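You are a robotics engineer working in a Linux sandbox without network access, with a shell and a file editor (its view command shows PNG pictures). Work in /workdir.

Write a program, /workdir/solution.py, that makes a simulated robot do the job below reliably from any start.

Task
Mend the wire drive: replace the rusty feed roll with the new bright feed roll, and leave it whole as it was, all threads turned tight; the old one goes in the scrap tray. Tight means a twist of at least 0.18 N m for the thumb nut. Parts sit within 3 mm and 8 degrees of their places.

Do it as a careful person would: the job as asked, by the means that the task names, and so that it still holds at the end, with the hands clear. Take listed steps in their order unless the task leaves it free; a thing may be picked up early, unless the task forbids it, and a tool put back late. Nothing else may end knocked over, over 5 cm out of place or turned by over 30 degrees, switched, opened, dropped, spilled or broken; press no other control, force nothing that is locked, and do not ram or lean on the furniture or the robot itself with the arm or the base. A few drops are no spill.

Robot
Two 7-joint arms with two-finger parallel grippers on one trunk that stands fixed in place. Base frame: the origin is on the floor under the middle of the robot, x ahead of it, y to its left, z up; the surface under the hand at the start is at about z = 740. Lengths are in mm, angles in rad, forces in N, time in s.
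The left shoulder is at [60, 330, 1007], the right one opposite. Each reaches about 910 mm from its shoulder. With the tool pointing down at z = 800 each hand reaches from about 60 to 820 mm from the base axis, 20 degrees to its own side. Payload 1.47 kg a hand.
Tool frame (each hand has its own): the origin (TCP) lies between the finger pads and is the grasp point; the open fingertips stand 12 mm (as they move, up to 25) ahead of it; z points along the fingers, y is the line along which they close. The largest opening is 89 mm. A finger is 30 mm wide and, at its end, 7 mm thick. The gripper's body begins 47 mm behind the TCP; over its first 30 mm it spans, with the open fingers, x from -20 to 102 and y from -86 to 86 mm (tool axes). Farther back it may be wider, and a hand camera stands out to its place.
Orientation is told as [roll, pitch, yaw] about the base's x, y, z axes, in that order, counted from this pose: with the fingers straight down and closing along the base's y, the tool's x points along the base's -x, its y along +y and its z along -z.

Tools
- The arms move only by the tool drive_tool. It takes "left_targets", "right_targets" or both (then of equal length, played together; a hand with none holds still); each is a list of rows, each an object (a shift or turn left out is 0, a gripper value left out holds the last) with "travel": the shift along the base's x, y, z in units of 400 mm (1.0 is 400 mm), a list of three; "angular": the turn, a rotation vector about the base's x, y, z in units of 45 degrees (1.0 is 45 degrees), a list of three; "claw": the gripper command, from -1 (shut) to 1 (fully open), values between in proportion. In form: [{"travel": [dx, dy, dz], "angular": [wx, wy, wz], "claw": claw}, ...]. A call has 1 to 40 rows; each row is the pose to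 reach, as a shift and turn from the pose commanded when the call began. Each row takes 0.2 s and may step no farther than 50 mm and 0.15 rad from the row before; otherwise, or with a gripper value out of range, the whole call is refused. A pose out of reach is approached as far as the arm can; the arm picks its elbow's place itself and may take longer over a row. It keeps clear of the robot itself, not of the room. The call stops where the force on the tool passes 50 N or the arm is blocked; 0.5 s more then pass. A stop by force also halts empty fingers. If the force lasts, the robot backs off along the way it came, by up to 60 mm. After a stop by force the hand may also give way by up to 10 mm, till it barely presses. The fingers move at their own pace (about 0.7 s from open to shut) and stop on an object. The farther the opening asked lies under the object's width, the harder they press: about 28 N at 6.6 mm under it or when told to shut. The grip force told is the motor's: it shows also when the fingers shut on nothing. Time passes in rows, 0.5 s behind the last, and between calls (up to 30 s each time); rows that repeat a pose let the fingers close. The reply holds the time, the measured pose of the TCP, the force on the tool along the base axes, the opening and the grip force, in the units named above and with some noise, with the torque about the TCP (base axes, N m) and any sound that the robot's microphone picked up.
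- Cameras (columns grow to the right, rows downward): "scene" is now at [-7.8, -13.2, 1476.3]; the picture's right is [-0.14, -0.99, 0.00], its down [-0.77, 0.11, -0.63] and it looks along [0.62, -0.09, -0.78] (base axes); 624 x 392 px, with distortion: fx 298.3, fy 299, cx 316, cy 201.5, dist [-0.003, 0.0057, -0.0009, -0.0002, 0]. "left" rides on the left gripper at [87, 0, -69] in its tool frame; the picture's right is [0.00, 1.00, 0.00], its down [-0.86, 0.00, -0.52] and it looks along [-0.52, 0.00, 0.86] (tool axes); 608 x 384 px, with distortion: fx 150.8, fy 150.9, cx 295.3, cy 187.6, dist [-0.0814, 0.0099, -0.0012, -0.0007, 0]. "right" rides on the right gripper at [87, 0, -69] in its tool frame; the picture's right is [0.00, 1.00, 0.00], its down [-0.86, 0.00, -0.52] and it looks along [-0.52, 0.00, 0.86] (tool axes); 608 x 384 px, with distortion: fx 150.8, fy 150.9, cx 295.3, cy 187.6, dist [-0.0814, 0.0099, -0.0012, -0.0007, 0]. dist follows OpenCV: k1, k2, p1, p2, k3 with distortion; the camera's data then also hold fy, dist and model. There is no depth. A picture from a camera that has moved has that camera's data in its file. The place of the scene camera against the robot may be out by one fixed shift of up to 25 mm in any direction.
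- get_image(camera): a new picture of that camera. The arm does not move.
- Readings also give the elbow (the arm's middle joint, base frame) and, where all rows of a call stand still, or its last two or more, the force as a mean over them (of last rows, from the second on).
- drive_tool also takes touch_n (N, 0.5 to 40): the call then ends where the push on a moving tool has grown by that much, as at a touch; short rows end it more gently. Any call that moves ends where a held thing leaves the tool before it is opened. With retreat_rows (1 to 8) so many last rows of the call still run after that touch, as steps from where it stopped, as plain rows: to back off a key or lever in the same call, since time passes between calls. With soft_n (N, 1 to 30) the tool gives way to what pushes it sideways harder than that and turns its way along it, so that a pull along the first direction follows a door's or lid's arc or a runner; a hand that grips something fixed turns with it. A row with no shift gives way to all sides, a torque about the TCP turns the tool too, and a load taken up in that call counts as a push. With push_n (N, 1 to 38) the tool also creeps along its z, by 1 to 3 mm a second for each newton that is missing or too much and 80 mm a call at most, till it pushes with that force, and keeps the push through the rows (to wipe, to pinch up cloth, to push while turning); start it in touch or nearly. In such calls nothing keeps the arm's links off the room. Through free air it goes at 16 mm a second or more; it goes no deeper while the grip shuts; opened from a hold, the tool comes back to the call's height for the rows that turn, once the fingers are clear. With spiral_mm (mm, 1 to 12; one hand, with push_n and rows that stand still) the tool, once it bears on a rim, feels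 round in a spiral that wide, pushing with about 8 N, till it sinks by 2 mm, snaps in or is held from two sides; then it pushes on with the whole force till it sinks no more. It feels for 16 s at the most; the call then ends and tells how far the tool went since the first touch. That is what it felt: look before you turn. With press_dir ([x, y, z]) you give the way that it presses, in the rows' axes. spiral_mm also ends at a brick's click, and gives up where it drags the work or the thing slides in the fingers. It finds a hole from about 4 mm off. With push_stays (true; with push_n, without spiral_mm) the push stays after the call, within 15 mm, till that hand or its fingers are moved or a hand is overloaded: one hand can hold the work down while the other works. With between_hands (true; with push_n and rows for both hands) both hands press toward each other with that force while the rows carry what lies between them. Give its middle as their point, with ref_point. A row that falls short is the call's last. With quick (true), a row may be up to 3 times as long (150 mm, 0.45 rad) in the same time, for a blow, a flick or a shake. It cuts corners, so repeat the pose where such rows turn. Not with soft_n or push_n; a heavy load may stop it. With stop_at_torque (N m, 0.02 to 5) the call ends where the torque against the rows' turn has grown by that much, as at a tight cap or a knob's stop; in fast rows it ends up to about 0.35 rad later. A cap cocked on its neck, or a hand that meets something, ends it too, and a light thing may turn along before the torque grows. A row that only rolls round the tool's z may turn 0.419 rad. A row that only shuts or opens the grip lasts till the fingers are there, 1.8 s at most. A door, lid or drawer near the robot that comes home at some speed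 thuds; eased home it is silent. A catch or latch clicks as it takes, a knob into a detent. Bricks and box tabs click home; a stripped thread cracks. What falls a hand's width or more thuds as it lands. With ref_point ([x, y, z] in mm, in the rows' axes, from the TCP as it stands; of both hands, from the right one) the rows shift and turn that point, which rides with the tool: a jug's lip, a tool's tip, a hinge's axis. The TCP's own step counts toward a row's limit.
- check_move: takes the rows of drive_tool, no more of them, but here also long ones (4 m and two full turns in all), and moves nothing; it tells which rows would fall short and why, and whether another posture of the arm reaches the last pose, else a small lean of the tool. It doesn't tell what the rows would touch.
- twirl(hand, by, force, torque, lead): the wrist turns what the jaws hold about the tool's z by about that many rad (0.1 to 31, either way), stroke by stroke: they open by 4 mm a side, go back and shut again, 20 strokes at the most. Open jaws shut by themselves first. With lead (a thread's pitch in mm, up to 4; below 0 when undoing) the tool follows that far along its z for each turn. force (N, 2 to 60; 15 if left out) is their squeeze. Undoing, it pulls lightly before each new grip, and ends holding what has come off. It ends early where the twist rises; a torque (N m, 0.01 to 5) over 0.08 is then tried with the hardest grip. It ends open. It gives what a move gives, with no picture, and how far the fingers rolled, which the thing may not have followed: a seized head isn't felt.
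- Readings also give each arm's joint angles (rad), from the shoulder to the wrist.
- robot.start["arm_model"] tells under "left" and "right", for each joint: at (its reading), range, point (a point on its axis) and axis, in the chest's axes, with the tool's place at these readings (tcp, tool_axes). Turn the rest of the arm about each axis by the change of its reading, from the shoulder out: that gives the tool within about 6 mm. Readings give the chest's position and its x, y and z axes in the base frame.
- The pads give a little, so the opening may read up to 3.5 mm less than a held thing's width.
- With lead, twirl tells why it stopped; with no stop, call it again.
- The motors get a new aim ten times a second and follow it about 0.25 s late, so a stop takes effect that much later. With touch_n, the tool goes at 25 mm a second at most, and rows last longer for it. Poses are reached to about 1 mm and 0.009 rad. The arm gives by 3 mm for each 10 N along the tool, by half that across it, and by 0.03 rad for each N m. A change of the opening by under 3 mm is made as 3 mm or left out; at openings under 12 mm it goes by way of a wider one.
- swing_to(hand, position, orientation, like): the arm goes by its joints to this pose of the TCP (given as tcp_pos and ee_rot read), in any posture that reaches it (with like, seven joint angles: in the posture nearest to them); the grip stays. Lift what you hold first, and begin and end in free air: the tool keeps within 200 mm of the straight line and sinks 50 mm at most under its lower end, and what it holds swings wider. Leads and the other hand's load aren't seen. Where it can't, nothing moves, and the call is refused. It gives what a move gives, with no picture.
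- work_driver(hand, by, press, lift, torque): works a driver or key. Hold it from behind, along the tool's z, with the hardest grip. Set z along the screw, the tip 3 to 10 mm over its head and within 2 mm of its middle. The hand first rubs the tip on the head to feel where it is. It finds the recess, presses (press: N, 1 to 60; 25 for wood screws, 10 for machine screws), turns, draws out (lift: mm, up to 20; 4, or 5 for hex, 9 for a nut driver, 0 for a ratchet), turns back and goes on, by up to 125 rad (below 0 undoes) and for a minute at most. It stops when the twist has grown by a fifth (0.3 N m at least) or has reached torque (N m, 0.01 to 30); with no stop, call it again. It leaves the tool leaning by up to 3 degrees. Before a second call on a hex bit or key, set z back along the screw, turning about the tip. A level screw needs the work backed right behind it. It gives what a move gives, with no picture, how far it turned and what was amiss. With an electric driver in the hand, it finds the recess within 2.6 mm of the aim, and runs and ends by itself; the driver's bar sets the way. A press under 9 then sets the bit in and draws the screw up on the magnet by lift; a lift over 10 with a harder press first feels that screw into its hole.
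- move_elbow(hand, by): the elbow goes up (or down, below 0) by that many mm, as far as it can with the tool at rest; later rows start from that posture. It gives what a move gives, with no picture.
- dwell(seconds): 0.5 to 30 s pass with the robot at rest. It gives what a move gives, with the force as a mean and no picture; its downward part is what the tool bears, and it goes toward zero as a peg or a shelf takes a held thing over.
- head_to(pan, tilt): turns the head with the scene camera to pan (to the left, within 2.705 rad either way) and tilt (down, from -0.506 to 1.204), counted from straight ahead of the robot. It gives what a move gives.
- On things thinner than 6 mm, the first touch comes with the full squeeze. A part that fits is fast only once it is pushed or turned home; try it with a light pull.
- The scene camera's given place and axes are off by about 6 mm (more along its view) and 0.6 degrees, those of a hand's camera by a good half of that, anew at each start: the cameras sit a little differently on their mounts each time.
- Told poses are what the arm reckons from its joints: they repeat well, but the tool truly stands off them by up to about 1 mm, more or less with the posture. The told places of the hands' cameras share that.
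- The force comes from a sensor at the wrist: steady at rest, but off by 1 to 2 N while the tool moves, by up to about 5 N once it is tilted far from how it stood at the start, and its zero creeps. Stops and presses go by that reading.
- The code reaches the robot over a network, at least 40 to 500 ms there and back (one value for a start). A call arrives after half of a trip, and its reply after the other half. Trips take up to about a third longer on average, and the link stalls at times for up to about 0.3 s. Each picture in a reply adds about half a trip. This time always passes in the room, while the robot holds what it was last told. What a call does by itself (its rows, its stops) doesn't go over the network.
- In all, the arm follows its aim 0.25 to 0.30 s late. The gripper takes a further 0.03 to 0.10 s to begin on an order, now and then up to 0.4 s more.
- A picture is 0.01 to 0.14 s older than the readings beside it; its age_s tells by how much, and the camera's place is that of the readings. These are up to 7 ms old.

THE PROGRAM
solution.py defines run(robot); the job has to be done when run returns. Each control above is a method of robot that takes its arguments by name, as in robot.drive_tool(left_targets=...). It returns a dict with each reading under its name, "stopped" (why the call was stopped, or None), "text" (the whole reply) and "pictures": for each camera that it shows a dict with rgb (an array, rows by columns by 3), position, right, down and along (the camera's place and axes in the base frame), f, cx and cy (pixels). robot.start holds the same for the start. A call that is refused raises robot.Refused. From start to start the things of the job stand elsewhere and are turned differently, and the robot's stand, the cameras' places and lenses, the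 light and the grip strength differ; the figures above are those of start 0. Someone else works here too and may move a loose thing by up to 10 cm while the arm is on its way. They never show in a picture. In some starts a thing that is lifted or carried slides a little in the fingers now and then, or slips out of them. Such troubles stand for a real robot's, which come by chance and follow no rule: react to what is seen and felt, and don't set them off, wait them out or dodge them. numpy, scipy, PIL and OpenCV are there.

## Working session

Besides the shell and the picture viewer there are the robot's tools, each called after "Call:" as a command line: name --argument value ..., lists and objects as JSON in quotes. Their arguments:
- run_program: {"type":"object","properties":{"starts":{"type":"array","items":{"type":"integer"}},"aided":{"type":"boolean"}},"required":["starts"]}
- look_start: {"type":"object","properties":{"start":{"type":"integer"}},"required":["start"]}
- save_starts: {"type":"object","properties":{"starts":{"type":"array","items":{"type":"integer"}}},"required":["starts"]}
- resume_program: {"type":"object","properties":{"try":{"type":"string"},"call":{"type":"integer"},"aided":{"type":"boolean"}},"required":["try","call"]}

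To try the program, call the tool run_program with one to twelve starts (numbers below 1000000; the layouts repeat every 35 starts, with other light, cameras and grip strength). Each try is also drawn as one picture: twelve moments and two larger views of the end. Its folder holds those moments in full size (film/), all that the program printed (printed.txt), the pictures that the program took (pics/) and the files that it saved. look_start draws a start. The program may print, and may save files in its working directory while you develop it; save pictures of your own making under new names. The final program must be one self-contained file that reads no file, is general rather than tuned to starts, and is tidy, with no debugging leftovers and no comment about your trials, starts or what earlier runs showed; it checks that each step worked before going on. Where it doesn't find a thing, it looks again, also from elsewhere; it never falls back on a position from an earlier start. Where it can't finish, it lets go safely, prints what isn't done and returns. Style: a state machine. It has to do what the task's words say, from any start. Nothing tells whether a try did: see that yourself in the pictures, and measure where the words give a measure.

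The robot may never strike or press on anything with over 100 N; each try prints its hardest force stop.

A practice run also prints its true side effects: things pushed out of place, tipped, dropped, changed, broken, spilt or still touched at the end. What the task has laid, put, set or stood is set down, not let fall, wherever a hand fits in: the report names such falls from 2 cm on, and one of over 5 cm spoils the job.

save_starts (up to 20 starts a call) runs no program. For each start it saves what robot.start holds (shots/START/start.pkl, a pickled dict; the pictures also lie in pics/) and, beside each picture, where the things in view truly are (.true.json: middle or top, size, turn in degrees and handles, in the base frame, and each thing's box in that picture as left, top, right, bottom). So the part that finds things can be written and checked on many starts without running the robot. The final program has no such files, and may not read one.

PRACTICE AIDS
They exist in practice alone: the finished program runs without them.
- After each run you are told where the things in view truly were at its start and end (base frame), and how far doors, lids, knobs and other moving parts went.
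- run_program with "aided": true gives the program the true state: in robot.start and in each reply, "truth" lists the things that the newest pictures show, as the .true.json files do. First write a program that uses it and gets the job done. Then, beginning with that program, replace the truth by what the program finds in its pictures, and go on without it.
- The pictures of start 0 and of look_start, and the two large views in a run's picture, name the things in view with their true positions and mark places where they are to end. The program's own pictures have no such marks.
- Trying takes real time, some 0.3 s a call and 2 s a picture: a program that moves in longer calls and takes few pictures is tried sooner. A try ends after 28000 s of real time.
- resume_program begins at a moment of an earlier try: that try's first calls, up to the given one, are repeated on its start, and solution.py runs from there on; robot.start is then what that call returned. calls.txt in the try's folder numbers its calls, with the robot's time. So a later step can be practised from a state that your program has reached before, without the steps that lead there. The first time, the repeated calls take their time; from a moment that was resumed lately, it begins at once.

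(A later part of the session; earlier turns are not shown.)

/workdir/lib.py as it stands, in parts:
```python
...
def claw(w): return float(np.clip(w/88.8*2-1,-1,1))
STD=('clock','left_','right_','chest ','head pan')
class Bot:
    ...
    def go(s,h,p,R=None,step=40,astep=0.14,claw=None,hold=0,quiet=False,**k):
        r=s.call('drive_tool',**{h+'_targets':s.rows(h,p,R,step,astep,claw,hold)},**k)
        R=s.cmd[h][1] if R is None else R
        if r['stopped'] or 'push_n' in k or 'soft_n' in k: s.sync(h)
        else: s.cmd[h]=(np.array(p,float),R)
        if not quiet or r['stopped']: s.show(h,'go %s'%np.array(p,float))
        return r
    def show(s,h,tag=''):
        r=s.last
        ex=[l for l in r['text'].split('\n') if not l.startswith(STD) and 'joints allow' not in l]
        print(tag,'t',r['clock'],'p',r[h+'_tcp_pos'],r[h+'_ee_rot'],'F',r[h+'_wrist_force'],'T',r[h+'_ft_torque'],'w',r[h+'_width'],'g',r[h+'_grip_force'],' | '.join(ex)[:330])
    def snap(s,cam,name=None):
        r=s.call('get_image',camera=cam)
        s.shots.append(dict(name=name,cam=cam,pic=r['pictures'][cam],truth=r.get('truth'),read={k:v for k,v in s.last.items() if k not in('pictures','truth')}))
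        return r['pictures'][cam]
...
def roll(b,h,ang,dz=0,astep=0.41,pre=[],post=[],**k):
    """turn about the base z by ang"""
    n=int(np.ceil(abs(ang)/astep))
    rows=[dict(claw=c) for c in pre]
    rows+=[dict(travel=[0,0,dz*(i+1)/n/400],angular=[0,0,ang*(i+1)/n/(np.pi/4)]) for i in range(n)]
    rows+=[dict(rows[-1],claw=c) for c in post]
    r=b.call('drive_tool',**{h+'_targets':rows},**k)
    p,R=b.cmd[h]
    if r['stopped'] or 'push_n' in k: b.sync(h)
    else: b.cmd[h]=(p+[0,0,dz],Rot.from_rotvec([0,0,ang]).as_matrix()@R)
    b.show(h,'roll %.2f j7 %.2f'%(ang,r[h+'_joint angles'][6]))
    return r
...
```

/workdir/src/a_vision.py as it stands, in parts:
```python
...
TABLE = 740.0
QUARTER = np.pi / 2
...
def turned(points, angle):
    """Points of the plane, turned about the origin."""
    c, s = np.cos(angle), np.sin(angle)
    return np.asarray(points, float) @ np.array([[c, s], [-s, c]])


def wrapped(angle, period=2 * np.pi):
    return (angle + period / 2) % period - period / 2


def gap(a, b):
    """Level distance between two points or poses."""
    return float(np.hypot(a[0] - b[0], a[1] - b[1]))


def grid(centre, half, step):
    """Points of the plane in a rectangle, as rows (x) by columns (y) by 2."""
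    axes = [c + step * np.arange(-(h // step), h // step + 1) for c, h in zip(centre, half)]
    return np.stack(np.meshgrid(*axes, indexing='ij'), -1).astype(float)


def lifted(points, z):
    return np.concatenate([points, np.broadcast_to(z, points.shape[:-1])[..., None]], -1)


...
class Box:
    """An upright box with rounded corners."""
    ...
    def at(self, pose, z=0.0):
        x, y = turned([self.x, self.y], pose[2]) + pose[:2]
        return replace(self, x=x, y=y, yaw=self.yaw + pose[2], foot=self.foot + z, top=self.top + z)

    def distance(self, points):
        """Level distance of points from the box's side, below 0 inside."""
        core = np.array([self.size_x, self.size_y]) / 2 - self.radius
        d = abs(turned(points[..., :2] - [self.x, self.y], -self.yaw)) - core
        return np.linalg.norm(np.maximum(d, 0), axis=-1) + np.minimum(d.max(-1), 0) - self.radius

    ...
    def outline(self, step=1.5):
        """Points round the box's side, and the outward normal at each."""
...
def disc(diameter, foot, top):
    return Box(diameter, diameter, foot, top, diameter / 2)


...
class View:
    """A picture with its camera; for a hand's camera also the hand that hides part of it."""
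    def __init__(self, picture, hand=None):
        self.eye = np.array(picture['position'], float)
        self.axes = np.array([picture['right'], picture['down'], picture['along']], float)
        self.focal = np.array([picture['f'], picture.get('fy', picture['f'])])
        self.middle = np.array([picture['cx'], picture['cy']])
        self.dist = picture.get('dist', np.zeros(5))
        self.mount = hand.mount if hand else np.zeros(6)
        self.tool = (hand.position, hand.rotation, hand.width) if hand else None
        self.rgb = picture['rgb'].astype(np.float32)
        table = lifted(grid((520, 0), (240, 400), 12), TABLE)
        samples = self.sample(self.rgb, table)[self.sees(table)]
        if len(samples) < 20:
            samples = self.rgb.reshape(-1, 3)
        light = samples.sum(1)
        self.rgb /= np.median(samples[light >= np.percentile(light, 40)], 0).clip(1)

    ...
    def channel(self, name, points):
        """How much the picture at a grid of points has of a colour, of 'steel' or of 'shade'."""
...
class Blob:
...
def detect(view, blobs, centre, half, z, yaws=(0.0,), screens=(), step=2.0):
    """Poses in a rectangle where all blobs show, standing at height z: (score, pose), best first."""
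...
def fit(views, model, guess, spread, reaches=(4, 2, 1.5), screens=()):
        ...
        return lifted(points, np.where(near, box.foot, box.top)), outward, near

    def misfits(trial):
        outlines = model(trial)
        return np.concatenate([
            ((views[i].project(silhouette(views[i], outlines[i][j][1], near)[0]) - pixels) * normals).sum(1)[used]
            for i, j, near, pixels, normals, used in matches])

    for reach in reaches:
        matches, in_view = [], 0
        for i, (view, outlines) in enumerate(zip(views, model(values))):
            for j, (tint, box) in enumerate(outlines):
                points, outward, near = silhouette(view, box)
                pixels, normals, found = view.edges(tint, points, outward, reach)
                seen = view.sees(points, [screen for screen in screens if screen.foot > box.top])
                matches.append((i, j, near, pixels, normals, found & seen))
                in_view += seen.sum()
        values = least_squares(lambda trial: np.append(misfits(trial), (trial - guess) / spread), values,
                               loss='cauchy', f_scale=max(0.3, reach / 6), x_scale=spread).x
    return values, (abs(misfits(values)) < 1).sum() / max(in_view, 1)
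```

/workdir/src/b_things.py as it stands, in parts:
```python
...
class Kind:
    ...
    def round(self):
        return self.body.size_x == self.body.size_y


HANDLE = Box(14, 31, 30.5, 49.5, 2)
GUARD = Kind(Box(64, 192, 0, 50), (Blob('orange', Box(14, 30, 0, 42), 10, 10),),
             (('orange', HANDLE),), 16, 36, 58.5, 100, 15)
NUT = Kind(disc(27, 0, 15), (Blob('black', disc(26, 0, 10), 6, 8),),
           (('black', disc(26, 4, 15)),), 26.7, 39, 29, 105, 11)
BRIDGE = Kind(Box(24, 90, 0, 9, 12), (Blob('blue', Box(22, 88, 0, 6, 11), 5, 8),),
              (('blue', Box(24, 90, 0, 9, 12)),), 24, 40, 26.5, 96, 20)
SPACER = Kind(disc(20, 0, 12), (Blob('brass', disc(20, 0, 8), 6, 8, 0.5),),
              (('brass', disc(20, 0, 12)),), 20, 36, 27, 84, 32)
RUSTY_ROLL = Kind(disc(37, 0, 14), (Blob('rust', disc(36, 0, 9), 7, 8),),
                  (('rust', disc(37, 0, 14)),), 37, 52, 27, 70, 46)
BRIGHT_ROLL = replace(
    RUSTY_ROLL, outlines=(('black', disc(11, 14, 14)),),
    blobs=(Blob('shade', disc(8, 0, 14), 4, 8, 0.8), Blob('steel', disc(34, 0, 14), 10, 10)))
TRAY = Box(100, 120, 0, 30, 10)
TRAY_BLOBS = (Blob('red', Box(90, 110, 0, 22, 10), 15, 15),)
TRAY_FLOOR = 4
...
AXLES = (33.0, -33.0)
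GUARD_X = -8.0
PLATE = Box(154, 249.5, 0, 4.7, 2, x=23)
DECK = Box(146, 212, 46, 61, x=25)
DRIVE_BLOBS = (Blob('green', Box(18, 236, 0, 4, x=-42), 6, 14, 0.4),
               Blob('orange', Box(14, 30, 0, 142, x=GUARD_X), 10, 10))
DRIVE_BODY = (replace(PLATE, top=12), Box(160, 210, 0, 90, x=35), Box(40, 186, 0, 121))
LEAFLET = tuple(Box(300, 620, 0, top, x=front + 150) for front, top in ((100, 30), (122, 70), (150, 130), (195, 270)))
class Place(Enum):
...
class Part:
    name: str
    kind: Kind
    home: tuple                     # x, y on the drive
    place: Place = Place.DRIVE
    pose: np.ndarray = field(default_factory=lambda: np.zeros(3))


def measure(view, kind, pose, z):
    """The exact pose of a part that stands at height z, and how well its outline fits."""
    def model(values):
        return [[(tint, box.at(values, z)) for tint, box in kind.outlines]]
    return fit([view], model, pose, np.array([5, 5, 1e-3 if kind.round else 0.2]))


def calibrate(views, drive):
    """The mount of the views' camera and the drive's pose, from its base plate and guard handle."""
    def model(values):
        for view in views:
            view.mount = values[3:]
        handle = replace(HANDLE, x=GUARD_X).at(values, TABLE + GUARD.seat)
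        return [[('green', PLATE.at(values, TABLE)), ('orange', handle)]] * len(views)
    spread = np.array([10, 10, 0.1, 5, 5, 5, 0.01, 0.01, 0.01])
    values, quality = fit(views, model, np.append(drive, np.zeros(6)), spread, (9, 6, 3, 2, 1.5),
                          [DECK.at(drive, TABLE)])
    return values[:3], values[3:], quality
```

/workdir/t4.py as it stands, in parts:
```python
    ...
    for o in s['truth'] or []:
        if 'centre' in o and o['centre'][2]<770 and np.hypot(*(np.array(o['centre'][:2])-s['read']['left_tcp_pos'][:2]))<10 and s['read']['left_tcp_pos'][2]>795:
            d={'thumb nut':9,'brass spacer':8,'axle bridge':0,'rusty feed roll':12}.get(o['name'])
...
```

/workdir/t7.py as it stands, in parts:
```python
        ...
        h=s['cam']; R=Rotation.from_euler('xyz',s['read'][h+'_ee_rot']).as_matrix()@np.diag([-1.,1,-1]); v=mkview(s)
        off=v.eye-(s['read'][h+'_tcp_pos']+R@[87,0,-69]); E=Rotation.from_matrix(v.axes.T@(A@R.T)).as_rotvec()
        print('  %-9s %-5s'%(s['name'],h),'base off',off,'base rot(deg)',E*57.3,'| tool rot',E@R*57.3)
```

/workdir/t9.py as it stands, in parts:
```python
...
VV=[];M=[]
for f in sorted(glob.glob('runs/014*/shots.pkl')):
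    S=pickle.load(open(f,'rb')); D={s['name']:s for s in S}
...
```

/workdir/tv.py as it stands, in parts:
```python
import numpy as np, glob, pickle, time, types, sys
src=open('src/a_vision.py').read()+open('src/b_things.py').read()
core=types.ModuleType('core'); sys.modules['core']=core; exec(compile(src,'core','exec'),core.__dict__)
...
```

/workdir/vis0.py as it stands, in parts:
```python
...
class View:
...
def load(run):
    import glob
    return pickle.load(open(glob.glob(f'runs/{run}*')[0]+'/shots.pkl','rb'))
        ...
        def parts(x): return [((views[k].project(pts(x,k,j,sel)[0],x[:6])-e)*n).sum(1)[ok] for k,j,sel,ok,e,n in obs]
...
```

```bash
cd /workdir && python3 - <<'E'
s=open('src/a_vision.py').read()
s=s.replace("""        self.eye = np.array(picture['position'], float)
""","""        self.eye = np.array(picture['position'], float) - (hand.camera_offset if hand else 0)
""")
old=s[s.index("        values = least_squares(lambda trial: np.append(misfits"):s.index("    return values, (abs(misfits")]
s=s.replace(old,"""        values = least_squares(cost, values, x_scale=spread, args=(max(0.3, reach / 6),)).x
""")
s=s.replace("""    for reach in reaches:
        matches,""","""    def cost(trial, scale):
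        off = misfits(trial) / scale
        return np.append(0.3 * np.sign(off) * np.sqrt(np.log1p(off ** 2)), (trial - guess) / spread)

    for reach in reaches:
        matches,""")
open('src/a_vision.py','w').write(s)
s=open('src/b_things.py').read()
s=s.replace("Box(14, 31, 30.5, 49.5, 2)","Box(15.3, 30.8, 31.5, 49, 2)").replace("Box(154, 249.5, 0, 4.7, 2, x=23)","Box(153.5, 249, 0, 4.7, 2, x=22.8)")
s=s.replace("[10, 10, 0.1, 5, 5, 5, 0.01, 0.01, 0.01]","[10, 10, 0.1, 2.5, 2.5, 3, 0.003, 0.003, 0.003]")
s=s.replace("""    place: Place = Place.DRIVE
    pose: np.ndarray = field(default_factory=lambda: np.zeros(3))
""","""    place: Place = Place.DRIVE
    pose: np.ndarray = field(default_factory=lambda: np.zeros(3))   # where it last lay on the table
    fast: bool = True               # whether it is known to be properly in place on the drive
""")
open('src/b_things.py','w').write(s)
E
cat > src/c_hand.py <<'E'


# --------------------------------------------------------------------------------------- moving

class Trouble(Exception):
    """A step did not work as it should."""


class Dropped(Trouble):
    """The part has left the fingers."""


class Link:
    """The robot, and its latest readings."""

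    def __init__(self, robot):
        self.robot, self.readings = robot, robot.start

    def call(self, control, **arguments):
        try:
            reply = getattr(self.robot, control)(**arguments)
        except self.robot.Refused as refusal:
            raise Trouble(f'{control} was refused: {refusal}') from refusal
        if 'left_tcp_pos' in reply:
            self.readings = reply
        return reply

    def picture(self, camera):
        return self.call('get_image', camera=camera)['pictures'][camera]


def row(shift=(0, 0, 0), turn=0.0, opening=None, lean=(0, 0, 0)):
    """A row of drive_tool: a shift, a turn about the vertical after a small lean, an opening."""
    angular = np.array([0, 0, turn])
    if np.any(lean):
        angular = (Rotation.from_rotvec(angular) * Rotation.from_rotvec(lean)).as_rotvec()
    entry = {'travel': [float(v) / 400 for v in shift], 'angular': [float(v) / (np.pi / 4) for v in angular]}
    if opening is not None:
        entry['claw'] = float(np.clip(opening / 44.4 - 1, -1, 1))
    return entry


def turning_rows(start, end, rise=(0.0, 0.0), step=0.41):
    """Rows that only roll the tool, from one angle to another, as it goes from one height to another."""
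    shares = np.linspace(0, 1, int(np.ceil(abs(end - start) / step)) + 1)[1:]
    return [row((0, 0, np.interp(t, (0, 1), rise)), start + t * (end - start)) for t in shares]


def hand_boxes(opening):
    """The room that a hand takes, from its TCP, at a yaw of 0."""
    return (Box(32, opening + 28, -26, 300), Box(36, opening + 60, 8, 300), Box(44, opening + 90, 35, 300),
            Box(90, 56, 45, 300, x=-62), disc(120, 75, 300))


def clearance(boxes, obstacles):
    """The least level distance between boxes and those obstacles that reach up to them."""
    least = np.inf
    for box in boxes:
        points = box.outline(8)[0]
        for obstacle in obstacles:
            if obstacle.top > box.foot - 3:
                middle = np.array([obstacle.x, obstacle.y])
                least = min(least, obstacle.distance(points).min(), box.distance(middle))
    return least


class Hand:
    """One arm. Its tool always points down; aim and yaw are the pose that it was last told."""

    STIFFNESS = 1.6         # N for each mm that the aim lies under the tool
    WRIST_RANGE = 2.75      # the last joint is used this far either way

    def __init__(self, link, name):
        self.link, self.name = link, name
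        self.side = 1 if name == 'left' else -1
        self.shoulder = np.array([60.0, 330.0 * self.side])
        self.mount, self.camera_offsets = np.zeros(6), []
        self.aim, self.yaw = np.zeros(3), 0.0
        self.parked = False
        self.load = None            # the part in the fingers
        self.load_offset = 0.0      # of that part from the TCP, across the fingers

    def reading(self, key):
        return np.array(self.link.readings[f'{self.name}_{key}'], float)

    @property
    def position(self):
        return self.reading('tcp_pos')

    @property
    def rotation(self):
        return Rotation.from_euler('xyz', self.reading('ee_rot')).as_matrix() @ np.diag([-1.0, 1, -1])

    @property
    def width(self):
        return float(self.reading('width'))

    @property
    def push(self):
        """The upward force on the tool."""
        return self.reading('wrist_force')[2]

    @property
    def true_yaw(self):
        return self.yaw + wrapped(self.reading('ee_rot')[2] - self.yaw)

    @property
    def camera_offset(self):
        """How far the camera's told place lies off, along the base axes."""
        return np.mean(self.camera_offsets, 0)

    def reach(self, z):
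        """How far from the shoulder the tool can stand at a height."""
        return np.interp(z, [766, 874, 920, 940, 1080], [722, 708, 698, 692, 630])

    def spare_reach(self, point):
        return self.reach(TABLE + 100) - gap(point, self.shoulder)

    def can_turn_to(self, yaw, point):
        """Whether the wrist has that yaw in its range over a point."""
        bearing = np.arctan2(point[1] - self.shoulder[1], point[0] - self.shoulder[0])
        return 0.1 < self.side * (yaw - bearing) < 5.3

    def wrist_limits(self):
        """The least and the greatest yaw that the wrist allows where it is."""
        middle = self.yaw - self.side * self.reading('joint angles')[6]
        return middle - self.WRIST_RANGE, middle + self.WRIST_RANGE

    def look(self):
        picture = self.link.picture(self.name)
        self.camera_offsets.append(picture['position'] - (self.position + self.rotation @ [87, 0, -69]))
        return View(picture, self)

    def park(self):
        """Swing up and aside, out of the scene camera's and the other arm's way."""
        if not self.parked:
            self.aim, self.yaw = np.array([330.0, 320.0 * self.side, 1080.0]), self.side * QUARTER
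            self.link.call('swing_to', hand=self.name, position=list(self.aim), orientation=[0, 0, self.yaw],
                           like=[1.4, -0.6, -0.8, 2.1, -0.4, 1.55, -1.2])
            if np.linalg.norm(self.position - self.aim) > 10:
                self.aim, self.yaw = self.position, self.true_yaw
                raise Trouble(f'the {self.name} arm did not get to its rest')
            self.parked = True

    def drive(self, rows, shift=(0, 0, 0), turn=0.0, **options):
        """Play rows that end at that shift and turn. Returns whether the call was stopped."""
        self.parked = False
        stopped = self.link.call('drive_tool', **{f'{self.name}_targets': rows}, **options)['stopped']
        start, shift = self.aim, np.array(shift, float)
        if not stopped:
            self.aim, self.yaw = start + shift, self.yaw + turn
        else:
            half_way = self.yaw + turn / 2
            self.yaw = half_way + wrapped(self.true_yaw - half_way) if turn else self.yaw
            along = shift * np.dot(self.position - start, shift) / max(np.dot(shift, shift), 1e-6)
            self.aim = start + along if np.linalg.norm(start + along - self.position) < 2 else self.position
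        if self.load and self.width < self.load.kind.width - 5:
            raise Dropped(f'the {self.load.name} has left the fingers')
        if stopped and not options:
            raise Trouble(f'the {self.name} arm was stopped: {stopped}')
        return bool(stopped)

    def line(self, target, yaw=None, opening=None, step=45.0, rest=0, **options):
        """Move in a straight line. Returns whether the move was stopped."""
        shift, turn = target - self.aim, 0.0 if yaw is None else yaw - self.yaw
        count = int(min(40 - rest, np.ceil(max(np.linalg.norm(shift) / step, abs(turn) / 0.14, 1))))
        rows = [row(shift * i / count, turn * i / count, opening) for i in range(1, count + 1)]
        return self.drive(rows + rows[-1:] * rest, shift, turn, **options)

    def go(self, target, yaw=None, opening=None):
        """Move in a straight line through free air, and check that the tool got there."""
        target = np.array(target, float)
        for _ in range(3):
            self.line(target, yaw, opening, rest=1)
            if np.linalg.norm(self.position - target) < 2.5:
                return
            self.aim = self.position
        raise Trouble(f'the {self.name} hand does not get to {target.round()}')

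    def roll_to(self, yaw):
        turn = yaw - self.yaw
        if abs(turn) > 1e-3:
            rows = turning_rows(0, turn)
            self.drive(rows + rows[-1:], turn=turn)

    def travel(self, point, z, yaw, cruise, opening=None):
        """Rise to the cruising height, cross to a point, take a yaw there and come down to z."""
        def within_reach(place, height):
            share = min(1, self.reach(height) / gap(place, self.shoulder))
            return np.append(self.shoulder + share * (place[:2] - self.shoulder), height)

        point, cruise = np.array(point[:2], float), max(cruise, z)
        if gap(point, self.aim) > 15 or abs(yaw - self.yaw) > 0.15:
            if self.aim[2] < cruise - 3:
                self.go(within_reach(self.aim, cruise))
            above = within_reach(point, cruise)
            easy_turn = 0.14 * (2 + np.linalg.norm(above - self.aim) / 45)
            self.go(above, self.yaw + np.clip(yaw - self.yaw, -easy_turn, easy_turn), opening)
            self.roll_to(yaw)
        if np.linalg.norm(np.append(point, z) - self.aim) > 0.1 or abs(yaw - self.yaw) > 1e-3 or opening:
            self.go(np.append(point, z), yaw, opening)

    def steady(self):
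        """Take out what is left between the tool's pose and its aim."""
        for _ in range(2):
            shift = self.aim - self.position
            upright = Rotation.from_euler('z', self.yaw) * Rotation.from_euler('xyz', self.reading('ee_rot')).inv()
            if np.hypot(*shift[:2]) < 0.6 and abs(shift[2]) < 1 and upright.magnitude() < 0.008:
                return
            self.drive([row(0.8 * shift, lean=0.8 * upright.as_rotvec())] * 2)

    def feel_to(self, z, force):
        """Go slowly up or down to a height. Returns whether something met with that force stopped it."""
        return self.line(np.append(self.aim[:2], z), step=4, touch_n=force)

    def grip(self, opening):
        self.drive([row(opening=opening)])

    def grasp(self, part):
        self.grip(0)
        if abs(self.width - part.kind.width) > 3:
            width = self.width
            self.grip(part.kind.opening)
            raise Trouble(f'the fingers shut to {width} mm on the {part.name}')
        self.load, part.place = part, Place.HAND

    def release(self, place):
        part, self.load = self.load, None
        part.place = place
        self.grip(part.kind.opening)

    def press(self, force, rows=None, turn=0.0, **options):
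        """Push down with a force, standing still or through rows, then take the push off again."""
        idle = self.push
        self.drive(rows or [row()] * 3, turn=turn, push_n=force, **options)
        report = self.link.readings['text']
        for _ in range(4):
            self.aim = self.position
            if self.push - idle < 1.5:
                break
            self.line(self.aim + [0, 0, (self.push - idle) / self.STIFFNESS], rest=2)
        self.aim = self.position
        return report
E
cat > src/d_job.py <<'E'


# -------------------------------------------------------------------------------------- the job

PITCH = 1.25 / (2 * np.pi)      # of the nuts' thread, for each rad
TIGHT = 0.30                    # N m aimed at
TIGHT_ENOUGH = 0.22             # N m: what the task asks, and the sensor's noise
LOOK_HEIGHT = 55                # above the grasp, for the last look at a part
TRIES = 5                       # for each step


class State(Enum):
    LOCATE = auto()
    SURVEY = auto()
    NEXT = auto()
    UNSCREW = auto()
    TAKE_OFF = auto()
    FIND = auto()
    SEARCH = auto()
    PICK = auto()
    LAY = auto()
    SCRAP = auto()
    SEAT = auto()
    SCREW = auto()
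    SNAP = auto()
    RECOVER = auto()
    FINISH = auto()
    END = auto()


class Job:
    """The state machine. Each state is the method of its name, which returns the next state."""

    def __init__(self, robot):
        self.link = Link(robot)
        self.hands = [Hand(self.link, 'left'), Hand(self.link, 'right')]
        self.worker = self.hand = self.hands[0]     # the hand that works on the drive, and the one in use
        self.drive = self.tray = None               # their poses
        self.guard = Part('finger guard', GUARD, (GUARD_X, 0))
        self.nuts = [Part(f'{side} thumb nut', NUT, (0, y)) for side, y in zip(('left', 'right'), AXLES)]
        self.parts = [self.guard, *self.nuts]
        self.steps = []                             # (part, where it has to go) still to do
        self.bad_spots = []
        self.felt_axles = {}
        self.failures = 0

    def run(self):
        state = State.LOCATE
        while state is not State.END:
            try:
                state = getattr(self, state.name.lower())()
            except Trouble as trouble:
                print(f'{state.name}: {trouble}')
                self.failures += 1
                if isinstance(trouble, Dropped):
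                    part, self.hand.load = self.hand.load, None
                    part.place, part.pose = Place.TABLE, np.append(self.hand.position[:2], part.pose[2])
                if state is State.FINISH or self.failures > 2 * TRIES:
                    state = State.END
                else:
                    state = State.RECOVER
        self.report()

    # What the states share.

    @property
    def part(self):
        return self.steps[0][0]

    def home(self, part):
        """The pose of a part's place on the drive."""
        return np.append(self.drive[:2] + turned(part.home, self.drive[2]), self.drive[2])

    def obstacles(self, but=None):
        boxes = [box.at(self.drive, TABLE) for box in DRIVE_BODY + LEAFLET]
        if self.tray is not None:
            boxes.append(TRAY.at(self.tray, TABLE))
        if self.guard.place is Place.DRIVE:
            boxes.append(GUARD.body.at(self.home(self.guard), TABLE + GUARD.seat))
        return boxes + [part.kind.body.at(part.pose, TABLE)
                        for part in self.parts if part.place is Place.TABLE and part is not but]

    def travel(self, point, z, yaw, opening=None):
        """Take the hand in use somewhere, over the top of the drive."""
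        top = GUARD.seat + GUARD.body.top if self.guard.place is Place.DRIVE else DRIVE_BODY[-1].top
        cruise = TABLE + top + (self.hand.load.kind.hang if self.hand.load else 26) + 14
        self.hand.travel(point, z, yaw, cruise, opening)

    def use(self, hand):
        if hand is not self.hand:
            self.withdraw()
            self.hand = hand

    def withdraw(self):
        """Take the hand in use clear of the work and park it."""
        hand = self.hand
        if not hand.parked:
            self.travel((420, 280 * hand.side), 960, hand.side * QUARTER)
            hand.park()

    def hand_for(self, point, wanted):
        """The wanted hand if it reaches the point easily, else the one that reaches it best."""
        if wanted.spare_reach(point) > 20:
            return wanted
        return max(self.hands, key=lambda hand: hand.spare_reach(point))

    def hand_for_goal(self):
        return self.hand_for(self.tray, self.worker) if self.steps[0][1] is Place.TRAY else self.worker

    def grasp_yaw(self, part):
        """The yaw at which the hand in use has the most room to take a part from the table."""
        hand, kind = self.hand, part.kind
        usual = hand.side * QUARTER
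        if kind.round:
            yaws = usual + np.arange(-12, 13) * np.pi / 12
        else:
            yaws = part.pose[2] + usual + np.arange(-2, 3) * np.pi
        obstacles = self.obstacles(but=part)

        def merit(yaw):
            boxes = [box.at([*part.pose[:2], yaw], TABLE + kind.hang) for box in hand_boxes(kind.opening)]
            return min(clearance(boxes, obstacles), 15) - 2 * abs(yaw - usual)
        return max((yaw for yaw in yaws if hand.can_turn_to(yaw, part.pose)), key=merit)

    def free_spot(self, part, hands):
        """The free pose on the table that is nearest to the hand and that all these hands reach."""
        obstacles, kind = self.obstacles(but=part) + self.bad_spots, part.kind
        spots = self.drive[:2] + turned(grid((-130, 0), (170, 380), 15).reshape(-1, 2), self.drive[2])
        for spot in sorted(spots, key=lambda spot: gap(spot, self.hand.aim)):
            pose = np.append(spot, self.drive[2])
            if not all(40 < hand.spare_reach(spot) < 430 for hand in hands):
                continue
            if clearance([kind.body.at(pose, TABLE)], obstacles) < 55:
                continue
            if all(clearance([box.at(pose + [0, 0, hand.side * QUARTER], TABLE + kind.hang)
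                              for box in hand_boxes(kind.opening)], obstacles) > 15 for hand in hands):
                return pose
        raise Trouble(f'there is no free spot for the {part.name}')

    def bring(self, pose, z, yaw):
        """Take the held part's middle over a pose."""
        self.travel(pose[:2] - turned([self.hand.load_offset, 0], yaw), z, yaw)

    def sightings(self, view, part, centre, half):
        """Where a view shows a part of this kind on the table, other than its twin: (score, pose)."""
        kind = part.kind
        yaws = (0.0,) if kind.round else part.pose[2] + np.arange(-6, 6) * np.pi / 12
        found = detect(view, kind.blobs, centre, half, TABLE, yaws, self.obstacles(but=part))
        return [(score, pose) for score, pose in found if score > 0.7]

    def over_part(self, part):
        """Lower the open hand round a part that is on the drive."""
        hand, kind, home = self.hand, part.kind, self.home(part)
        z = TABLE + kind.seat + kind.hang
        self.travel(home, TABLE + max(kind.seat + kind.body.top, 116) + 34, home[2] + hand.side * QUARTER, kind.opening)
        hand.steady()
        if hand.feel_to(z, 6) and hand.position[2] > z + 2:
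            raise Trouble(f'the fingers met something above the {part.name}')

    def lift_off(self, part):
        kind = part.kind
        self.hand.load_offset, part.pose = 0.0, self.home(part)
        if self.hand.feel_to(TABLE + kind.seat + kind.hang + kind.entry + 6, 15):
            self.hand.feel_to(TABLE + kind.seat + kind.hang, 4)
            self.hand.release(Place.DRIVE)
            raise Trouble(f'the {part.name} does not come off')
        return State.NEXT

    def nut_holds(self):
        """Whether the held nut resists a light pull."""
        hand = self.hand
        start, idle = hand.aim, hand.push
        hand.line(start + [0, 0, 3.5], rest=3)
        holds = idle - hand.push > 2.5 and hand.position[2] < start[2] + 2.5
        hand.line(start)
        return holds

    def regrip(self, turn):
        """Open, turn the wrist, and shut on the nut again."""
        rows = turning_rows(0, turn)
        self.hand.drive([row(opening=NUT.opening), *rows, rows[-1], row(turn=turn, opening=0)], turn=turn)

    # The states.

    def locate(self):
        """Find the drive and the tray roughly, with the scene camera."""
        self.link.call('dwell', seconds=0.5)
        for hand in self.hands:
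            hand.park()
        self.drive = self.tray = None
        for aim in (None, (0, 0.85), (-0.4, 0.85), (0.4, 0.85), (0, 1.1)):
            if aim:
                self.link.call('head_to', pan=aim[0], tilt=aim[1])
            view = View(self.link.picture('scene'))
            drives = detect(view, DRIVE_BLOBS, (600, 0), (300, 450), TABLE, np.arange(-5, 6) / 10, step=4)
            trays = detect(view, TRAY_BLOBS, (550, 0), (330, 600), TABLE, step=4)
            if drives and drives[0][0] > 0.8:
                self.drive = drives[0][1]
            if trays and trays[0][0] > 0.8:
                self.tray = trays[0][1]
            if self.drive is not None and self.tray is not None:
                self.worker = self.hand = max(self.hands, key=lambda hand: hand.spare_reach(self.drive))
                return State.SURVEY
        raise Trouble('the drive or the scrap tray is not to be seen')

    def survey(self):
        """Look at the drive from all sides: its exact pose, which roll is rusty, where the new one lies."""
        hand, side = self.hand, self.hand.side
        self.travel(self.drive[:2] + [-75, 60 * side], 955, self.drive[2] + 0.2 * side, 89)
        views = [hand.look()]
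        drives = detect(views[0], DRIVE_BLOBS, self.drive, (90, 90), TABLE, self.drive[2] + np.arange(-6, 7) / 25)
        if not drives or drives[0][0] < 0.8:
            raise Trouble('the hand camera does not see the drive')
        self.drive = drives[0][1]
        for quarters, x, y in ((0, -60, -40), (1, -8, 0), (2, -8, 0), (3, -8, 0)):
            self.travel(self.drive[:2] + turned([x, y * side], self.drive[2]), TABLE + 190,
                        self.drive[2] + quarters * side * QUARTER)
            views.append(hand.look())
        self.drive, hand.mount, quality = calibrate(views, self.drive)
        if quality < 0.7:
            raise Trouble('the pictures of the drive do not agree')

        def rustiness(y):
            front = lifted(self.drive[:2] + turned(grid((-17, y), (1, 7), 1), self.drive[2]), TABLE + 77)
            return sum(view.channel('rust', front).mean() for view in views[:2])
        sound_y, rusty_y = sorted(AXLES, key=rustiness)
        if rustiness(rusty_y) < 0.1 + 2 * rustiness(sound_y):
            raise Trouble('neither roll looks rusty')
        bridge, spacer = Part('axle bridge', BRIDGE, (0, 0)), Part('spacer', SPACER, (0, rusty_y))
        rusty, new = Part('rusty roll', RUSTY_ROLL, (0, rusty_y)), Part('new roll', BRIGHT_ROLL, (0, rusty_y))
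        cover = [self.guard, *self.nuts, bridge, spacer]
        self.parts = [*cover, rusty, new]
        seen = [entry for view in views for entry in self.sightings(view, new, (540, self.drive[1]), (280, 480))]
        new.place, new.pose = Place.TABLE, max(seen, key=lambda entry: entry[0])[1]
        self.steps = ([(part, Place.TABLE) for part in cover] + [(rusty, Place.TRAY)]
                      + [(part, Place.DRIVE) for part in [new, *reversed(cover)]])
        self.failures = 0
        return State.NEXT

    def next(self):
        """Decide what the first open step needs now."""
        part, goal = self.steps[0]
        if part.place is goal:
            print(f'{part.name}: to the {goal.name.lower()}, done')
            self.steps.pop(0)
            self.failures = 0
            return State.NEXT if self.steps else State.FINISH
        if part.place is Place.DRIVE:
            self.use(self.worker)
            return State.UNSCREW if part.kind is NUT else State.TAKE_OFF
        if part.place is Place.TABLE:
            return State.FIND
        if goal is Place.TABLE or self.hand is not self.hand_for_goal():
            return State.LAY
        return State.SCRAP if goal is Place.TRAY else State.SEAT

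    def take_off(self):
        self.over_part(self.part)
        self.hand.grasp(self.part)
        return self.lift_off(self.part)

    def unscrew(self):
        """Centre on a nut by two grips at right angles, turn it until it is free, and lift it off."""
        hand, nut = self.hand, self.part
        self.over_part(nut)
        hand.grasp(nut)
        first, across = hand.position[:2], turned([0, 1], hand.yaw)
        self.regrip(hand.side * QUARTER)
        axle = hand.position[:2] + across * np.dot(first - hand.position[:2], across)
        self.felt_axles[nut] = axle
        hand.line(np.append(axle, hand.aim[2]), opening=NUT.opening)
        for _ in range(14):
            low, high = hand.wrist_limits()
            self.regrip(low - hand.yaw)
            rise = (high - low) * PITCH
            rows = turning_rows(0, high - low, (0, rise))
            hand.drive(rows + rows[-1:] * 2, (0, 0, rise), high - low)
            if not self.nut_holds():
                return self.lift_off(nut)
        hand.release(Place.DRIVE)
        raise Trouble(f'the {nut.name} does not come loose')

    def find(self):
        """Look at a part on the table from close above, following it if it has been moved."""
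        part = self.part
        for _ in range(5):
            self.use(self.hand_for(part.pose, self.hand_for_goal()))
            hand, yaw = self.hand, self.grasp_yaw(part)
            self.travel(part.pose, TABLE + part.kind.hang + LOOK_HEIGHT, yaw, part.kind.opening)
            view = hand.look()
            seen = self.sightings(view, part, part.pose, (130, 130))
            if not seen:
                break
            nearest = min(seen, key=lambda entry: gap(entry[1], part.pose) - 100 * entry[0])[1]
            pose, quality = measure(view, part.kind, nearest, TABLE)
            moved = gap(pose, part.pose) > 12 or (not part.kind.round and abs(pose[2] - part.pose[2]) > 0.12)
            part.pose = pose
            if not moved:
                if quality < 0.5:
                    break
                return State.PICK
        return State.SEARCH

    def search(self):
        raise Trouble(f'the {self.part.name} is not to be found')

    def pick(self):
        hand, part = self.hand, self.part
        kind, z = part.kind, TABLE + part.kind.hang
        yaw = hand.yaw if kind.round else hand.yaw + wrapped(part.pose[2] + QUARTER - hand.yaw, np.pi)
        self.travel(part.pose, TABLE + kind.body.top + 32, yaw)
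        if hand.feel_to(z, 5) and hand.position[2] > z + 2:
            raise Trouble(f'the fingers met something above the {part.name}')
        hand.grasp(part)
        hand.load_offset = turned(part.pose[:2] - hand.position[:2], -yaw)[0]
        return State.NEXT

    def lay(self):
        """Set the held part down on the table, within the reach of the hand that takes it next."""
        hand, part = self.hand, self.part
        pose = self.free_spot(part, {hand, self.hand_for_goal()})
        z = TABLE + part.kind.hang
        self.bring(pose, z + 25, pose[2] + hand.side * QUARTER)
        if not hand.feel_to(z - 8, 3) or hand.position[2] > z + 8:
            self.bad_spots.append(disc(30, 0, 15).at(pose, TABLE))
            raise Trouble(f'the {part.name} did not meet the table where it should')
        part.pose = pose
        hand.release(Place.TABLE)
        return State.NEXT

    def scrap(self):
        """Set the held roll down in the middle of the tray."""
        hand = self.hand
        yaw, z = hand.side * QUARTER, TABLE + TRAY_FLOOR + self.part.kind.hang
        for _ in range(4):
            self.bring(self.tray, TABLE + 160, yaw)
            trays = detect(hand.look(), TRAY_BLOBS, self.tray, (150, 150), TABLE, np.arange(-3, 3) * np.pi / 6, step=3)
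            if not trays or trays[0][0] < 0.7:
                break
            moved, self.tray = gap(trays[0][1], self.tray), trays[0][1]
            if self.hand_for_goal() is not hand:
                return State.NEXT
            if moved < 20:
                self.bring(self.tray, z + 35, yaw)
                if not hand.feel_to(z - 8, 3) or hand.position[2] > z + 10:
                    raise Trouble('the roll did not meet the floor of the tray')
                hand.release(Place.TRAY)
                return State.NEXT
        raise Trouble('the scrap tray is not where it was')

    def seat(self):
        """Lower the held part onto its axle or pins, feeling round where it bears on them."""
        hand, part = self.hand, self.part
        kind, home = part.kind, self.home(part)
        z = TABLE + kind.seat + kind.hang
        self.bring(home, z + kind.entry + 10, home[2] + hand.side * QUARTER)
        if kind is NUT:
            z += 7.5
            self.bring(home, hand.aim[2], hand.wrist_limits()[1])
        hand.steady()
        for _ in range(3):
            hand.feel_to(z - 6, 4)
            if hand.position[2] < z + 2.2:
                break
            hand.press(7, spiral_mm=5)
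        if hand.position[2] > z + 2.2:
            raise Trouble(f'the {part.name} does not go into place')
        if kind is NUT:
            return State.SCREW
        if kind is GUARD:
            return State.SNAP
        hand.release(Place.DRIVE)
        return State.NEXT

    def screw(self):
        """Start the seated nut on its thread, run it down and tighten it."""
        hand, nut = self.hand, self.part
        for attempt in range(3):
            low, high = hand.wrist_limits()
            if attempt:
                self.regrip(high - hand.yaw)
            hand.press(4, turning_rows(0, low - hand.yaw), low - hand.yaw)
            if self.nut_holds():
                break
        else:
            raise Trouble(f'the {nut.name} does not take its thread')
        for _ in range(12):
            low, high = hand.wrist_limits()
            self.regrip(high - hand.yaw)
            sink = (low - high) * PITCH
            if hand.drive(turning_rows(0, low - high, (0, sink)), (0, 0, sink), low - high, stop_at_torque=0.15):
                break
        else:
            raise Trouble(f'the {nut.name} does not come down on the bridge')
        self.regrip(np.mean(hand.wrist_limits()) - hand.yaw)
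        twists = []
        while len(twists) < 14 and sum(twist >= TIGHT for twist in twists) < 2:
            hand.drive([row(turn=-0.08)], turn=-0.08)
            twists.append(hand.reading('ft_torque')[2])
        print(f'{nut.name}: tightened with {max(twists):.2f} N m')
        hand.release(Place.DRIVE)
        return State.NEXT

    def snap(self):
        """Press the seated guard until it snaps onto its pins."""
        hand = self.hand
        for force in (30, 34, 38):
            if 'snap' in hand.press(force):
                hand.release(Place.DRIVE)
                return State.NEXT
            hand.grip(GUARD.opening)
            hand.grip(0)
        raise Trouble('the guard does not snap home')

    def recover(self):
        """Get the hand free after a trouble, to try the step again or to give up."""
        if not self.steps:
            return State.LOCATE if self.failures < TRIES else State.FINISH
        self.hand.feel_to(max(self.hand.aim[2], TABLE + 180), 20)
        if self.hand.load:
            return State.LAY
        return State.NEXT if self.failures < TRIES else State.FINISH

    def finish(self):
        if self.drive is not None:
            self.withdraw()
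        return State.END

    def report(self):
        if len(self.parts) < 4:
            print('Not done: the drive was not found, and nothing was touched.')
        for part, goal in self.steps:
            print(f'Not done: {part.name} to the {goal.name.lower()}.')


def run(robot):
    Job(robot).run()
E
cat > spy.py <<'E'
"""development wrapper: logs every call, keeps readings and truth of each picture"""
import pickle, numpy as np, time, traceback
STD=('clock','left_','right_','chest ','head pan')
np.set_printoptions(precision=2,suppress=True,linewidth=200)
class Spy:
    def __init__(s,robot):
        s.r=robot; s.start=robot.start; s.Refused=robot.Refused; s.n=0; s.shots=[]; s.last=robot.start; s.log=open('log.txt','w'); s.job=None
    def say(s,*a): print(*a,file=s.log,flush=True)
    def __getattr__(s,name):
        def f(**k):
            try: r=getattr(s.r,name)(**k)
            except s.Refused as e:
                s.say('REFUSED',name,e); raise
            s.n+=1
            if name=='get_image':
                h=k['camera']; H=[x for x in s.job.hands if x.name==h]
                s.shots.append(dict(n=s.n,cam=h,state=s.state,pic={a:b for a,b in r['pictures'][h].items() if a!='rgb'},truth=r.get('truth'),read={a:b for a,b in s.last.items() if a not in('pictures','truth')},
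                    mount=H[0].mount if H else None,offs=list(H[0].camera_offsets) if H else None,drive=s.job.drive,part=s.job.steps[0][0].name if s.job.steps else None))
                s.say(s.n,'PIC',h)
                if r.get('truth') and s.job.steps:
                    key=s.job.part.name.split()[-1]
                    s.say('     T',[(o['name'][:6],o.get('centre'),o['yaw'],o.get('tilt')) for o in r['truth'] if key in o['name']])
                return r
            if 'left_tcp_pos' in r: s.last=r
            h=k.get('hand') or ('left' if 'left_targets' in k else 'right'); rows=k.get(h+'_targets')
            what=name
            if rows:
                e=rows[-1]; what='%2dr d%s a%.2f%s'%(len(rows),np.round(np.array(e['travel'])*400,1),e['angular'][2]*np.pi/4,' c%.0f'%((e['claw']+1)*44.4) if 'claw' in e else '')
                what+=''.join(' %s=%s'%(a,b) for a,b in k.items() if 'targets' not in a)
            ex=[l for l in r['text'].split('\n') if not l.startswith(STD) and 'joints allow' not in l]
            ex=' | '.join(ex).replace('the force on the tool changed by as much as was asked; the commanded pose now lies on the row\'s line, as far along as the tool got','TOUCH')
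            if 'left_tcp_pos' in r: s.say(s.n,h[0].upper(),'t%.0f'%r['clock'],what,'->',r[h+'_tcp_pos'],r[h+'_ee_rot'],'F',r[h+'_wrist_force'],'Tz',r[h+'_ft_torque'][2],'w',r[h+'_width'],'j7 %.1f'%r[h+'_joint angles'][6],ex[:400])
            return r
        return f
def run(core,robot):
    spy=Spy(robot); job=core.Job(spy); spy.job=job
    def wrap(name):
        fn=getattr(job,name)
        def g():
            spy.state=name
            if name!='next': spy.say('##',name.upper(),job.steps[0][0].name if job.steps else '')
            try: out=fn()
            except core.Trouble as e:
                spy.say('!! TROUBLE',e); raise
            if name=='survey': spy.say('   drive',job.drive,'mount',job.hand.mount[:3],job.hand.mount[3:]*57.3,'new',job.parts[-1].pose,'rusty',job.parts[-1].home)
            if name=='find': spy.say('   pose',job.part.pose)
            if name=='pick': spy.say('   offset %.2f'%job.hand.load_offset)
            if name=='unscrew': spy.say('   felt',list(job.felt_axles.values()),'drive',job.drive)
            return out
        setattr(job,name,g)
    for st in core.State:
        if st.name!='END': wrap(st.name.lower())
    try: job.run()
    except Exception:
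        spy.say(traceback.format_exc()); raise
    finally: pickle.dump(spy.shots,open('shots.pkl','wb'))
E
cat > build.sh <<'E'
#!/bin/bash
# build.sh dev|final
cd /workdir
cat src/a_vision.py src/b_things.py src/c_hand.py src/d_job.py > core.py
python3 -m py_compile core.py || exit 1
if [ "$1" = final ]; then cp core.py solution.py; else
cat > solution.py <<'F'
import sys; sys.path.insert(0,'/workdir')
import core, spy
def run(robot): spy.run(core,robot)
F
echo "# $(md5sum core.py)" >> solution.py
fi
E
chmod +x build.sh; ./build.sh dev; df -h /workdir | tail -1
```

```text
/dev/vda        252G  1.8G   80G   3% /
```

Call:
run_program --starts '[0,3,12,14]' --aided true

```text
start 0: the program ran to its end; ended at 392 s after 197 calls; force stops 0; side effects: none; picture: runs/015_start0/film.png
truly, at the start (base frame, mm): bright feed roll middle [618.0, 83.0, 817.0], turned -90.0 degrees; bright feed roll middle [487.0, 140.0, 747.0], turned -28.0 degrees; axle bridge middle [618.0, 50.0, 841.0], turned -90.0 degrees; thumb nut middle [618.0, 83.0, 853.0], turned -90.0 degrees; thumb nut middle [618.0, 17.0, 853.0], turned -90.0 degrees; finger guard middle [610.0, 50.0, 865.0], turned -90.0 degrees; rusty feed roll middle [618.0, 17.0, 817.0], turned -90.0 degrees; scrap top [588.0, -210.0, 744.0], turned -90.0 degrees; scrap tray middle [588.0, -210.0, 755.0], turned -90.0 degrees
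truly, at the end (base frame, mm): bright feed roll middle [618.0, 84.0, 817.0], turned -62.0 degrees; brass spacer middle [618.0, 83.0, 830.0], turned -67.0 degrees; bright feed roll middle [432.0, 65.0, 747.0], turned -40.0 degrees; brass spacer middle [367.0, 20.0, 746.0], turned -90.0 degrees; axle bridge middle [623.0, 290.0, 744.0], turned -90.0 degrees; thumb nut middle [518.0, 230.0, 747.0], turned 114.0 degrees; thumb nut middle [398.0, 111.0, 747.0], turned -130.0 degrees; finger guard middle [468.0, -50.0, 765.0], turned -88.0 degrees; rusty feed roll middle [591.0, -219.0, 751.0], turned -85.0 degrees; scrap top [588.0, -210.0, 744.0], turned -90.0 degrees; scrap tray middle [588.0, -210.0, 755.0], turned -90.0 degrees
finger guard: to the table, done
left thumb nut: to the table, done
LAY: the right thumb nut has left the fingers
right thumb nut: to the table, done
axle bridge: to the table, done
spacer: to the table, done
rusty roll: to the tray, done
SEAT: the new roll has left the fingers
FIND: the left arm was stopped: stopped in row 2 (left hand): the held thing left the tool; the commanded pose is now the measured one
FIND: the left arm was stopped: stopped in row 2 (left hand): the held thing left the tool; the commanded pose is now the measured one
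FIND: the left arm was stopped: stopped in row 2 (left hand): the held thing left the tool; the commanded pose is now the measured one
FIND: the left arm was stopped: stopped in row 2 (left hand): the held thing left the tool; the commanded pose is now the measured one
Not done: new roll to the drive.
Not done: spacer to the drive.
Not done: axle bridge to the drive.
Not done: right thumb nut to the drive.
Not done: left thumb nut to the drive.
Not done: finger guard to the drive.

start 3: the program ran to its end; ended at 123 s after 89 calls; force stops 0; side effects: none; picture: runs/015_start3/film.png
truly, at the start (base frame, mm): bright feed roll middle [668.0, -17.0, 817.0], turned -90.0 degrees; bright feed roll middle [528.0, -116.0, 747.0], turned -73.0 degrees; axle bridge middle [668.0, -50.0, 841.0], turned -90.0 degrees; thumb nut middle [668.0, -17.0, 853.0], turned -90.0 degrees; thumb nut middle [668.0, -83.0, 853.0], turned -90.0 degrees; finger guard middle [660.0, -50.0, 865.0], turned -90.0 degrees; rusty feed roll middle [668.0, -83.0, 817.0], turned -90.0 degrees; scrap top [638.0, -310.0, 744.0], turned -90.0 degrees
truly, at the end (base frame, mm): bright feed roll middle [668.0, -17.0, 817.0], turned -90.0 degrees; bright feed roll middle [528.0, -116.0, 747.0], turned -73.0 degrees; brass spacer middle [668.0, -83.0, 830.0], turned -90.0 degrees; axle bridge middle [668.0, -50.0, 841.0], turned -90.0 degrees; thumb nut middle [668.0, -17.0, 853.0], turned 8.0 degrees; thumb nut middle [668.0, -83.0, 853.0], turned -90.0 degrees; finger guard middle [522.0, 56.0, 765.0], turned -90.0 degrees; rusty feed roll middle [668.0, -83.0, 817.0], turned -90.0 degrees; scrap top [638.0, -310.0, 744.0], turned -90.0 degrees
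finger guard: to the table, done
UNSCREW: the right hand does not get to [667. -16. 901.]
UNSCREW: the right hand does not get to [667. -16. 901.]
UNSCREW: the right hand does not get to [667. -16. 894.]
UNSCREW: the right hand does not get to [667. -16. 894.]
LAY: the right hand does not get to [667. -19. 904.]
left thumb nut: to the table, done
UNSCREW: drive_tool was refused: row 1 steps farther than a row can; nothing moved
UNSCREW: drive_tool was refused: row 1 steps farther than a row can; nothing moved
UNSCREW: drive_tool was refused: row 1 steps farther than a row can; nothing moved
UNSCREW: drive_tool was refused: row 1 steps farther than a row can; nothing moved
UNSCREW: drive_tool was refused: row 1 steps farther than a row can; nothing moved
Not done: right thumb nut to the table.
Not done: axle bridge to the table.
Not done: spacer to the table.
Not done: rusty roll to the tray.
Not done: new roll to the drive.
Not done: spacer to the drive.
Not done: axle bridge to the drive.
Not done: right thumb nut to the drive.
Not done: left thumb nut to the drive.
Not done: finger guard to the drive.

start 12: the program ran to its end; ended at 522 s after 296 calls; force stops 0; side effects: wd rusty is still touched; picture: runs/015_start12/film.png
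truly, at the start (base frame, mm): bright feed roll middle [618.0, 233.0, 817.0], turned -90.0 degrees; bright feed roll middle [417.0, 251.0, 747.0], turned -2.0 degrees; axle bridge middle [618.0, 200.0, 841.0], turned -90.0 degrees; thumb nut middle [618.0, 233.0, 853.0], turned -90.0 degrees; thumb nut middle [618.0, 167.0, 853.0], turned -90.0 degrees; finger guard middle [610.0, 200.0, 865.0], turned -90.0 degrees; rusty feed roll middle [618.0, 167.0, 817.0], turned -90.0 degrees; scrap top [588.0, -60.0, 744.0], turned -90.0 degrees; scrap tray middle [588.0, -60.0, 755.0], turned -90.0 degrees
truly, at the end (base frame, mm): bright feed roll middle [618.0, 233.0, 817.0], turned -90.0 degrees; brass spacer middle [618.0, 233.0, 830.0], turned -90.0 degrees; bright feed roll middle [417.0, 251.0, 747.0], turned -2.0 degrees; brass spacer middle [353.0, 171.0, 746.0], turned -90.0 degrees; thumb nut middle [488.0, 305.0, 747.0], turned 91.0 degrees; thumb nut middle [519.0, 394.0, 747.0], turned 103.0 degrees; finger guard middle [457.0, 81.0, 765.0], turned -90.0 degrees; rusty feed roll middle [597.0, -59.0, 882.0], turned -82.0 degrees; scrap top [588.0, -60.0, 744.0], turned -90.0 degrees; scrap tray middle [588.0, -60.0, 755.0], turned -90.0 degrees; leaflet middle [875.0, 170.0, 873.0], turned -92.0 degrees
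finger guard: to the table, done
left thumb nut: to the table, done
right thumb nut: to the table, done
axle bridge: to the table, done
spacer: to the table, done
SCRAP: the left hand does not get to [602. -60. 902.]
SCRAP: the left hand does not get to [602. -60. 902.]
SCRAP: the left hand does not get to [602. -60. 902.]
SCRAP: the left hand does not get to [602. -60. 902.]
SCRAP: the left hand does not get to [602. -60. 902.]
SCRAP: the left hand does not get to [602. -60. 902.]
SCRAP: the left hand does not get to [602. -60. 902.]
SCRAP: the left hand does not get to [602. -61. 902.]
SCRAP: the left hand does not get to [602. -60. 902.]
SCRAP: the left hand does not get to [602. -61. 902.]
SCRAP: the left hand does not get to [602. -60. 902.]
Not done: rusty roll to the tray.
Not done: new roll to the drive.
Not done: spacer to the drive.
Not done: axle bridge to the drive.
Not done: right thumb nut to the drive.
Not done: left thumb nut to the drive.
Not done: finger guard to the drive.

start 14: the program ran to its end; ended at 105 s after 86 calls; force stops 0; side effects: none; picture: runs/015_start14/film.png
truly, at the start (base frame, mm): bright feed roll middle [668.0, -17.0, 817.0], turned -90.0 degrees; bright feed roll middle [756.0, 187.0, 747.0], turned -41.0 degrees; axle bridge middle [668.0, -50.0, 841.0], turned -90.0 degrees; thumb nut middle [668.0, -17.0, 853.0], turned -90.0 degrees; thumb nut middle [668.0, -83.0, 853.0], turned -90.0 degrees; finger guard middle [660.0, -50.0, 865.0], turned -90.0 degrees; rusty feed roll middle [668.0, -83.0, 817.0], turned -90.0 degrees; scrap top [638.0, -310.0, 744.0], turned -90.0 degrees; scrap tray middle [638.0, -310.0, 755.0], turned -90.0 degrees
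truly, at the end (base frame, mm): bright feed roll middle [668.0, -17.0, 817.0], turned -90.0 degrees; bright feed roll middle [756.0, 187.0, 747.0], turned -41.0 degrees; brass spacer middle [668.0, -83.0, 830.0], turned -90.0 degrees; axle bridge middle [668.0, -50.0, 841.0], turned -90.0 degrees; thumb nut middle [668.0, -17.0, 853.0], turned 20.0 degrees; thumb nut middle [668.0, -83.0, 853.0], turned -90.0 degrees; finger guard middle [523.0, -50.0, 765.0], turned -90.0 degrees; rusty feed roll middle [668.0, -83.0, 817.0], turned -90.0 degrees; scrap top [638.0, -310.0, 744.0], turned -90.0 degrees; leaflet middle [902.0, -11.0, 873.0], turned -91.0 degrees; scrap tray middle [638.0, -310.0, 755.0], turned -90.0 degrees
finger guard: to the table, done
UNSCREW: the right hand does not get to [667. -16. 901.]
UNSCREW: the right hand does not get to [667. -16. 894.]
UNSCREW: the right hand does not get to [667. -16. 894.]
UNSCREW: the right hand does not get to [667. -16. 894.]
LAY: the right hand does not get to [667. -19. 904.]
LAY: the right hand does not get to [552. 115. 904.]
LAY: the right hand does not get to [552. 115. 904.]
LAY: the right hand does not get to [552. 115. 904.]
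LAY: the right hand does not get to [552. 115. 904.]
LAY: the right hand does not get to [552. 115. 904.]
LAY: the right hand does not get to [552. 115. 904.]
Not done: left thumb nut to the table.
Not done: right thumb nut to the table.
Not done: axle bridge to the table.
Not done: spacer to the table.
Not done: rusty roll to the tray.
Not done: new roll to the drive.
Not done: spacer to the drive.
Not done: axle bridge to the drive.
Not done: right thumb nut to the drive.
Not done: left thumb nut to the drive.
Not done: finger guard to the drive.
```

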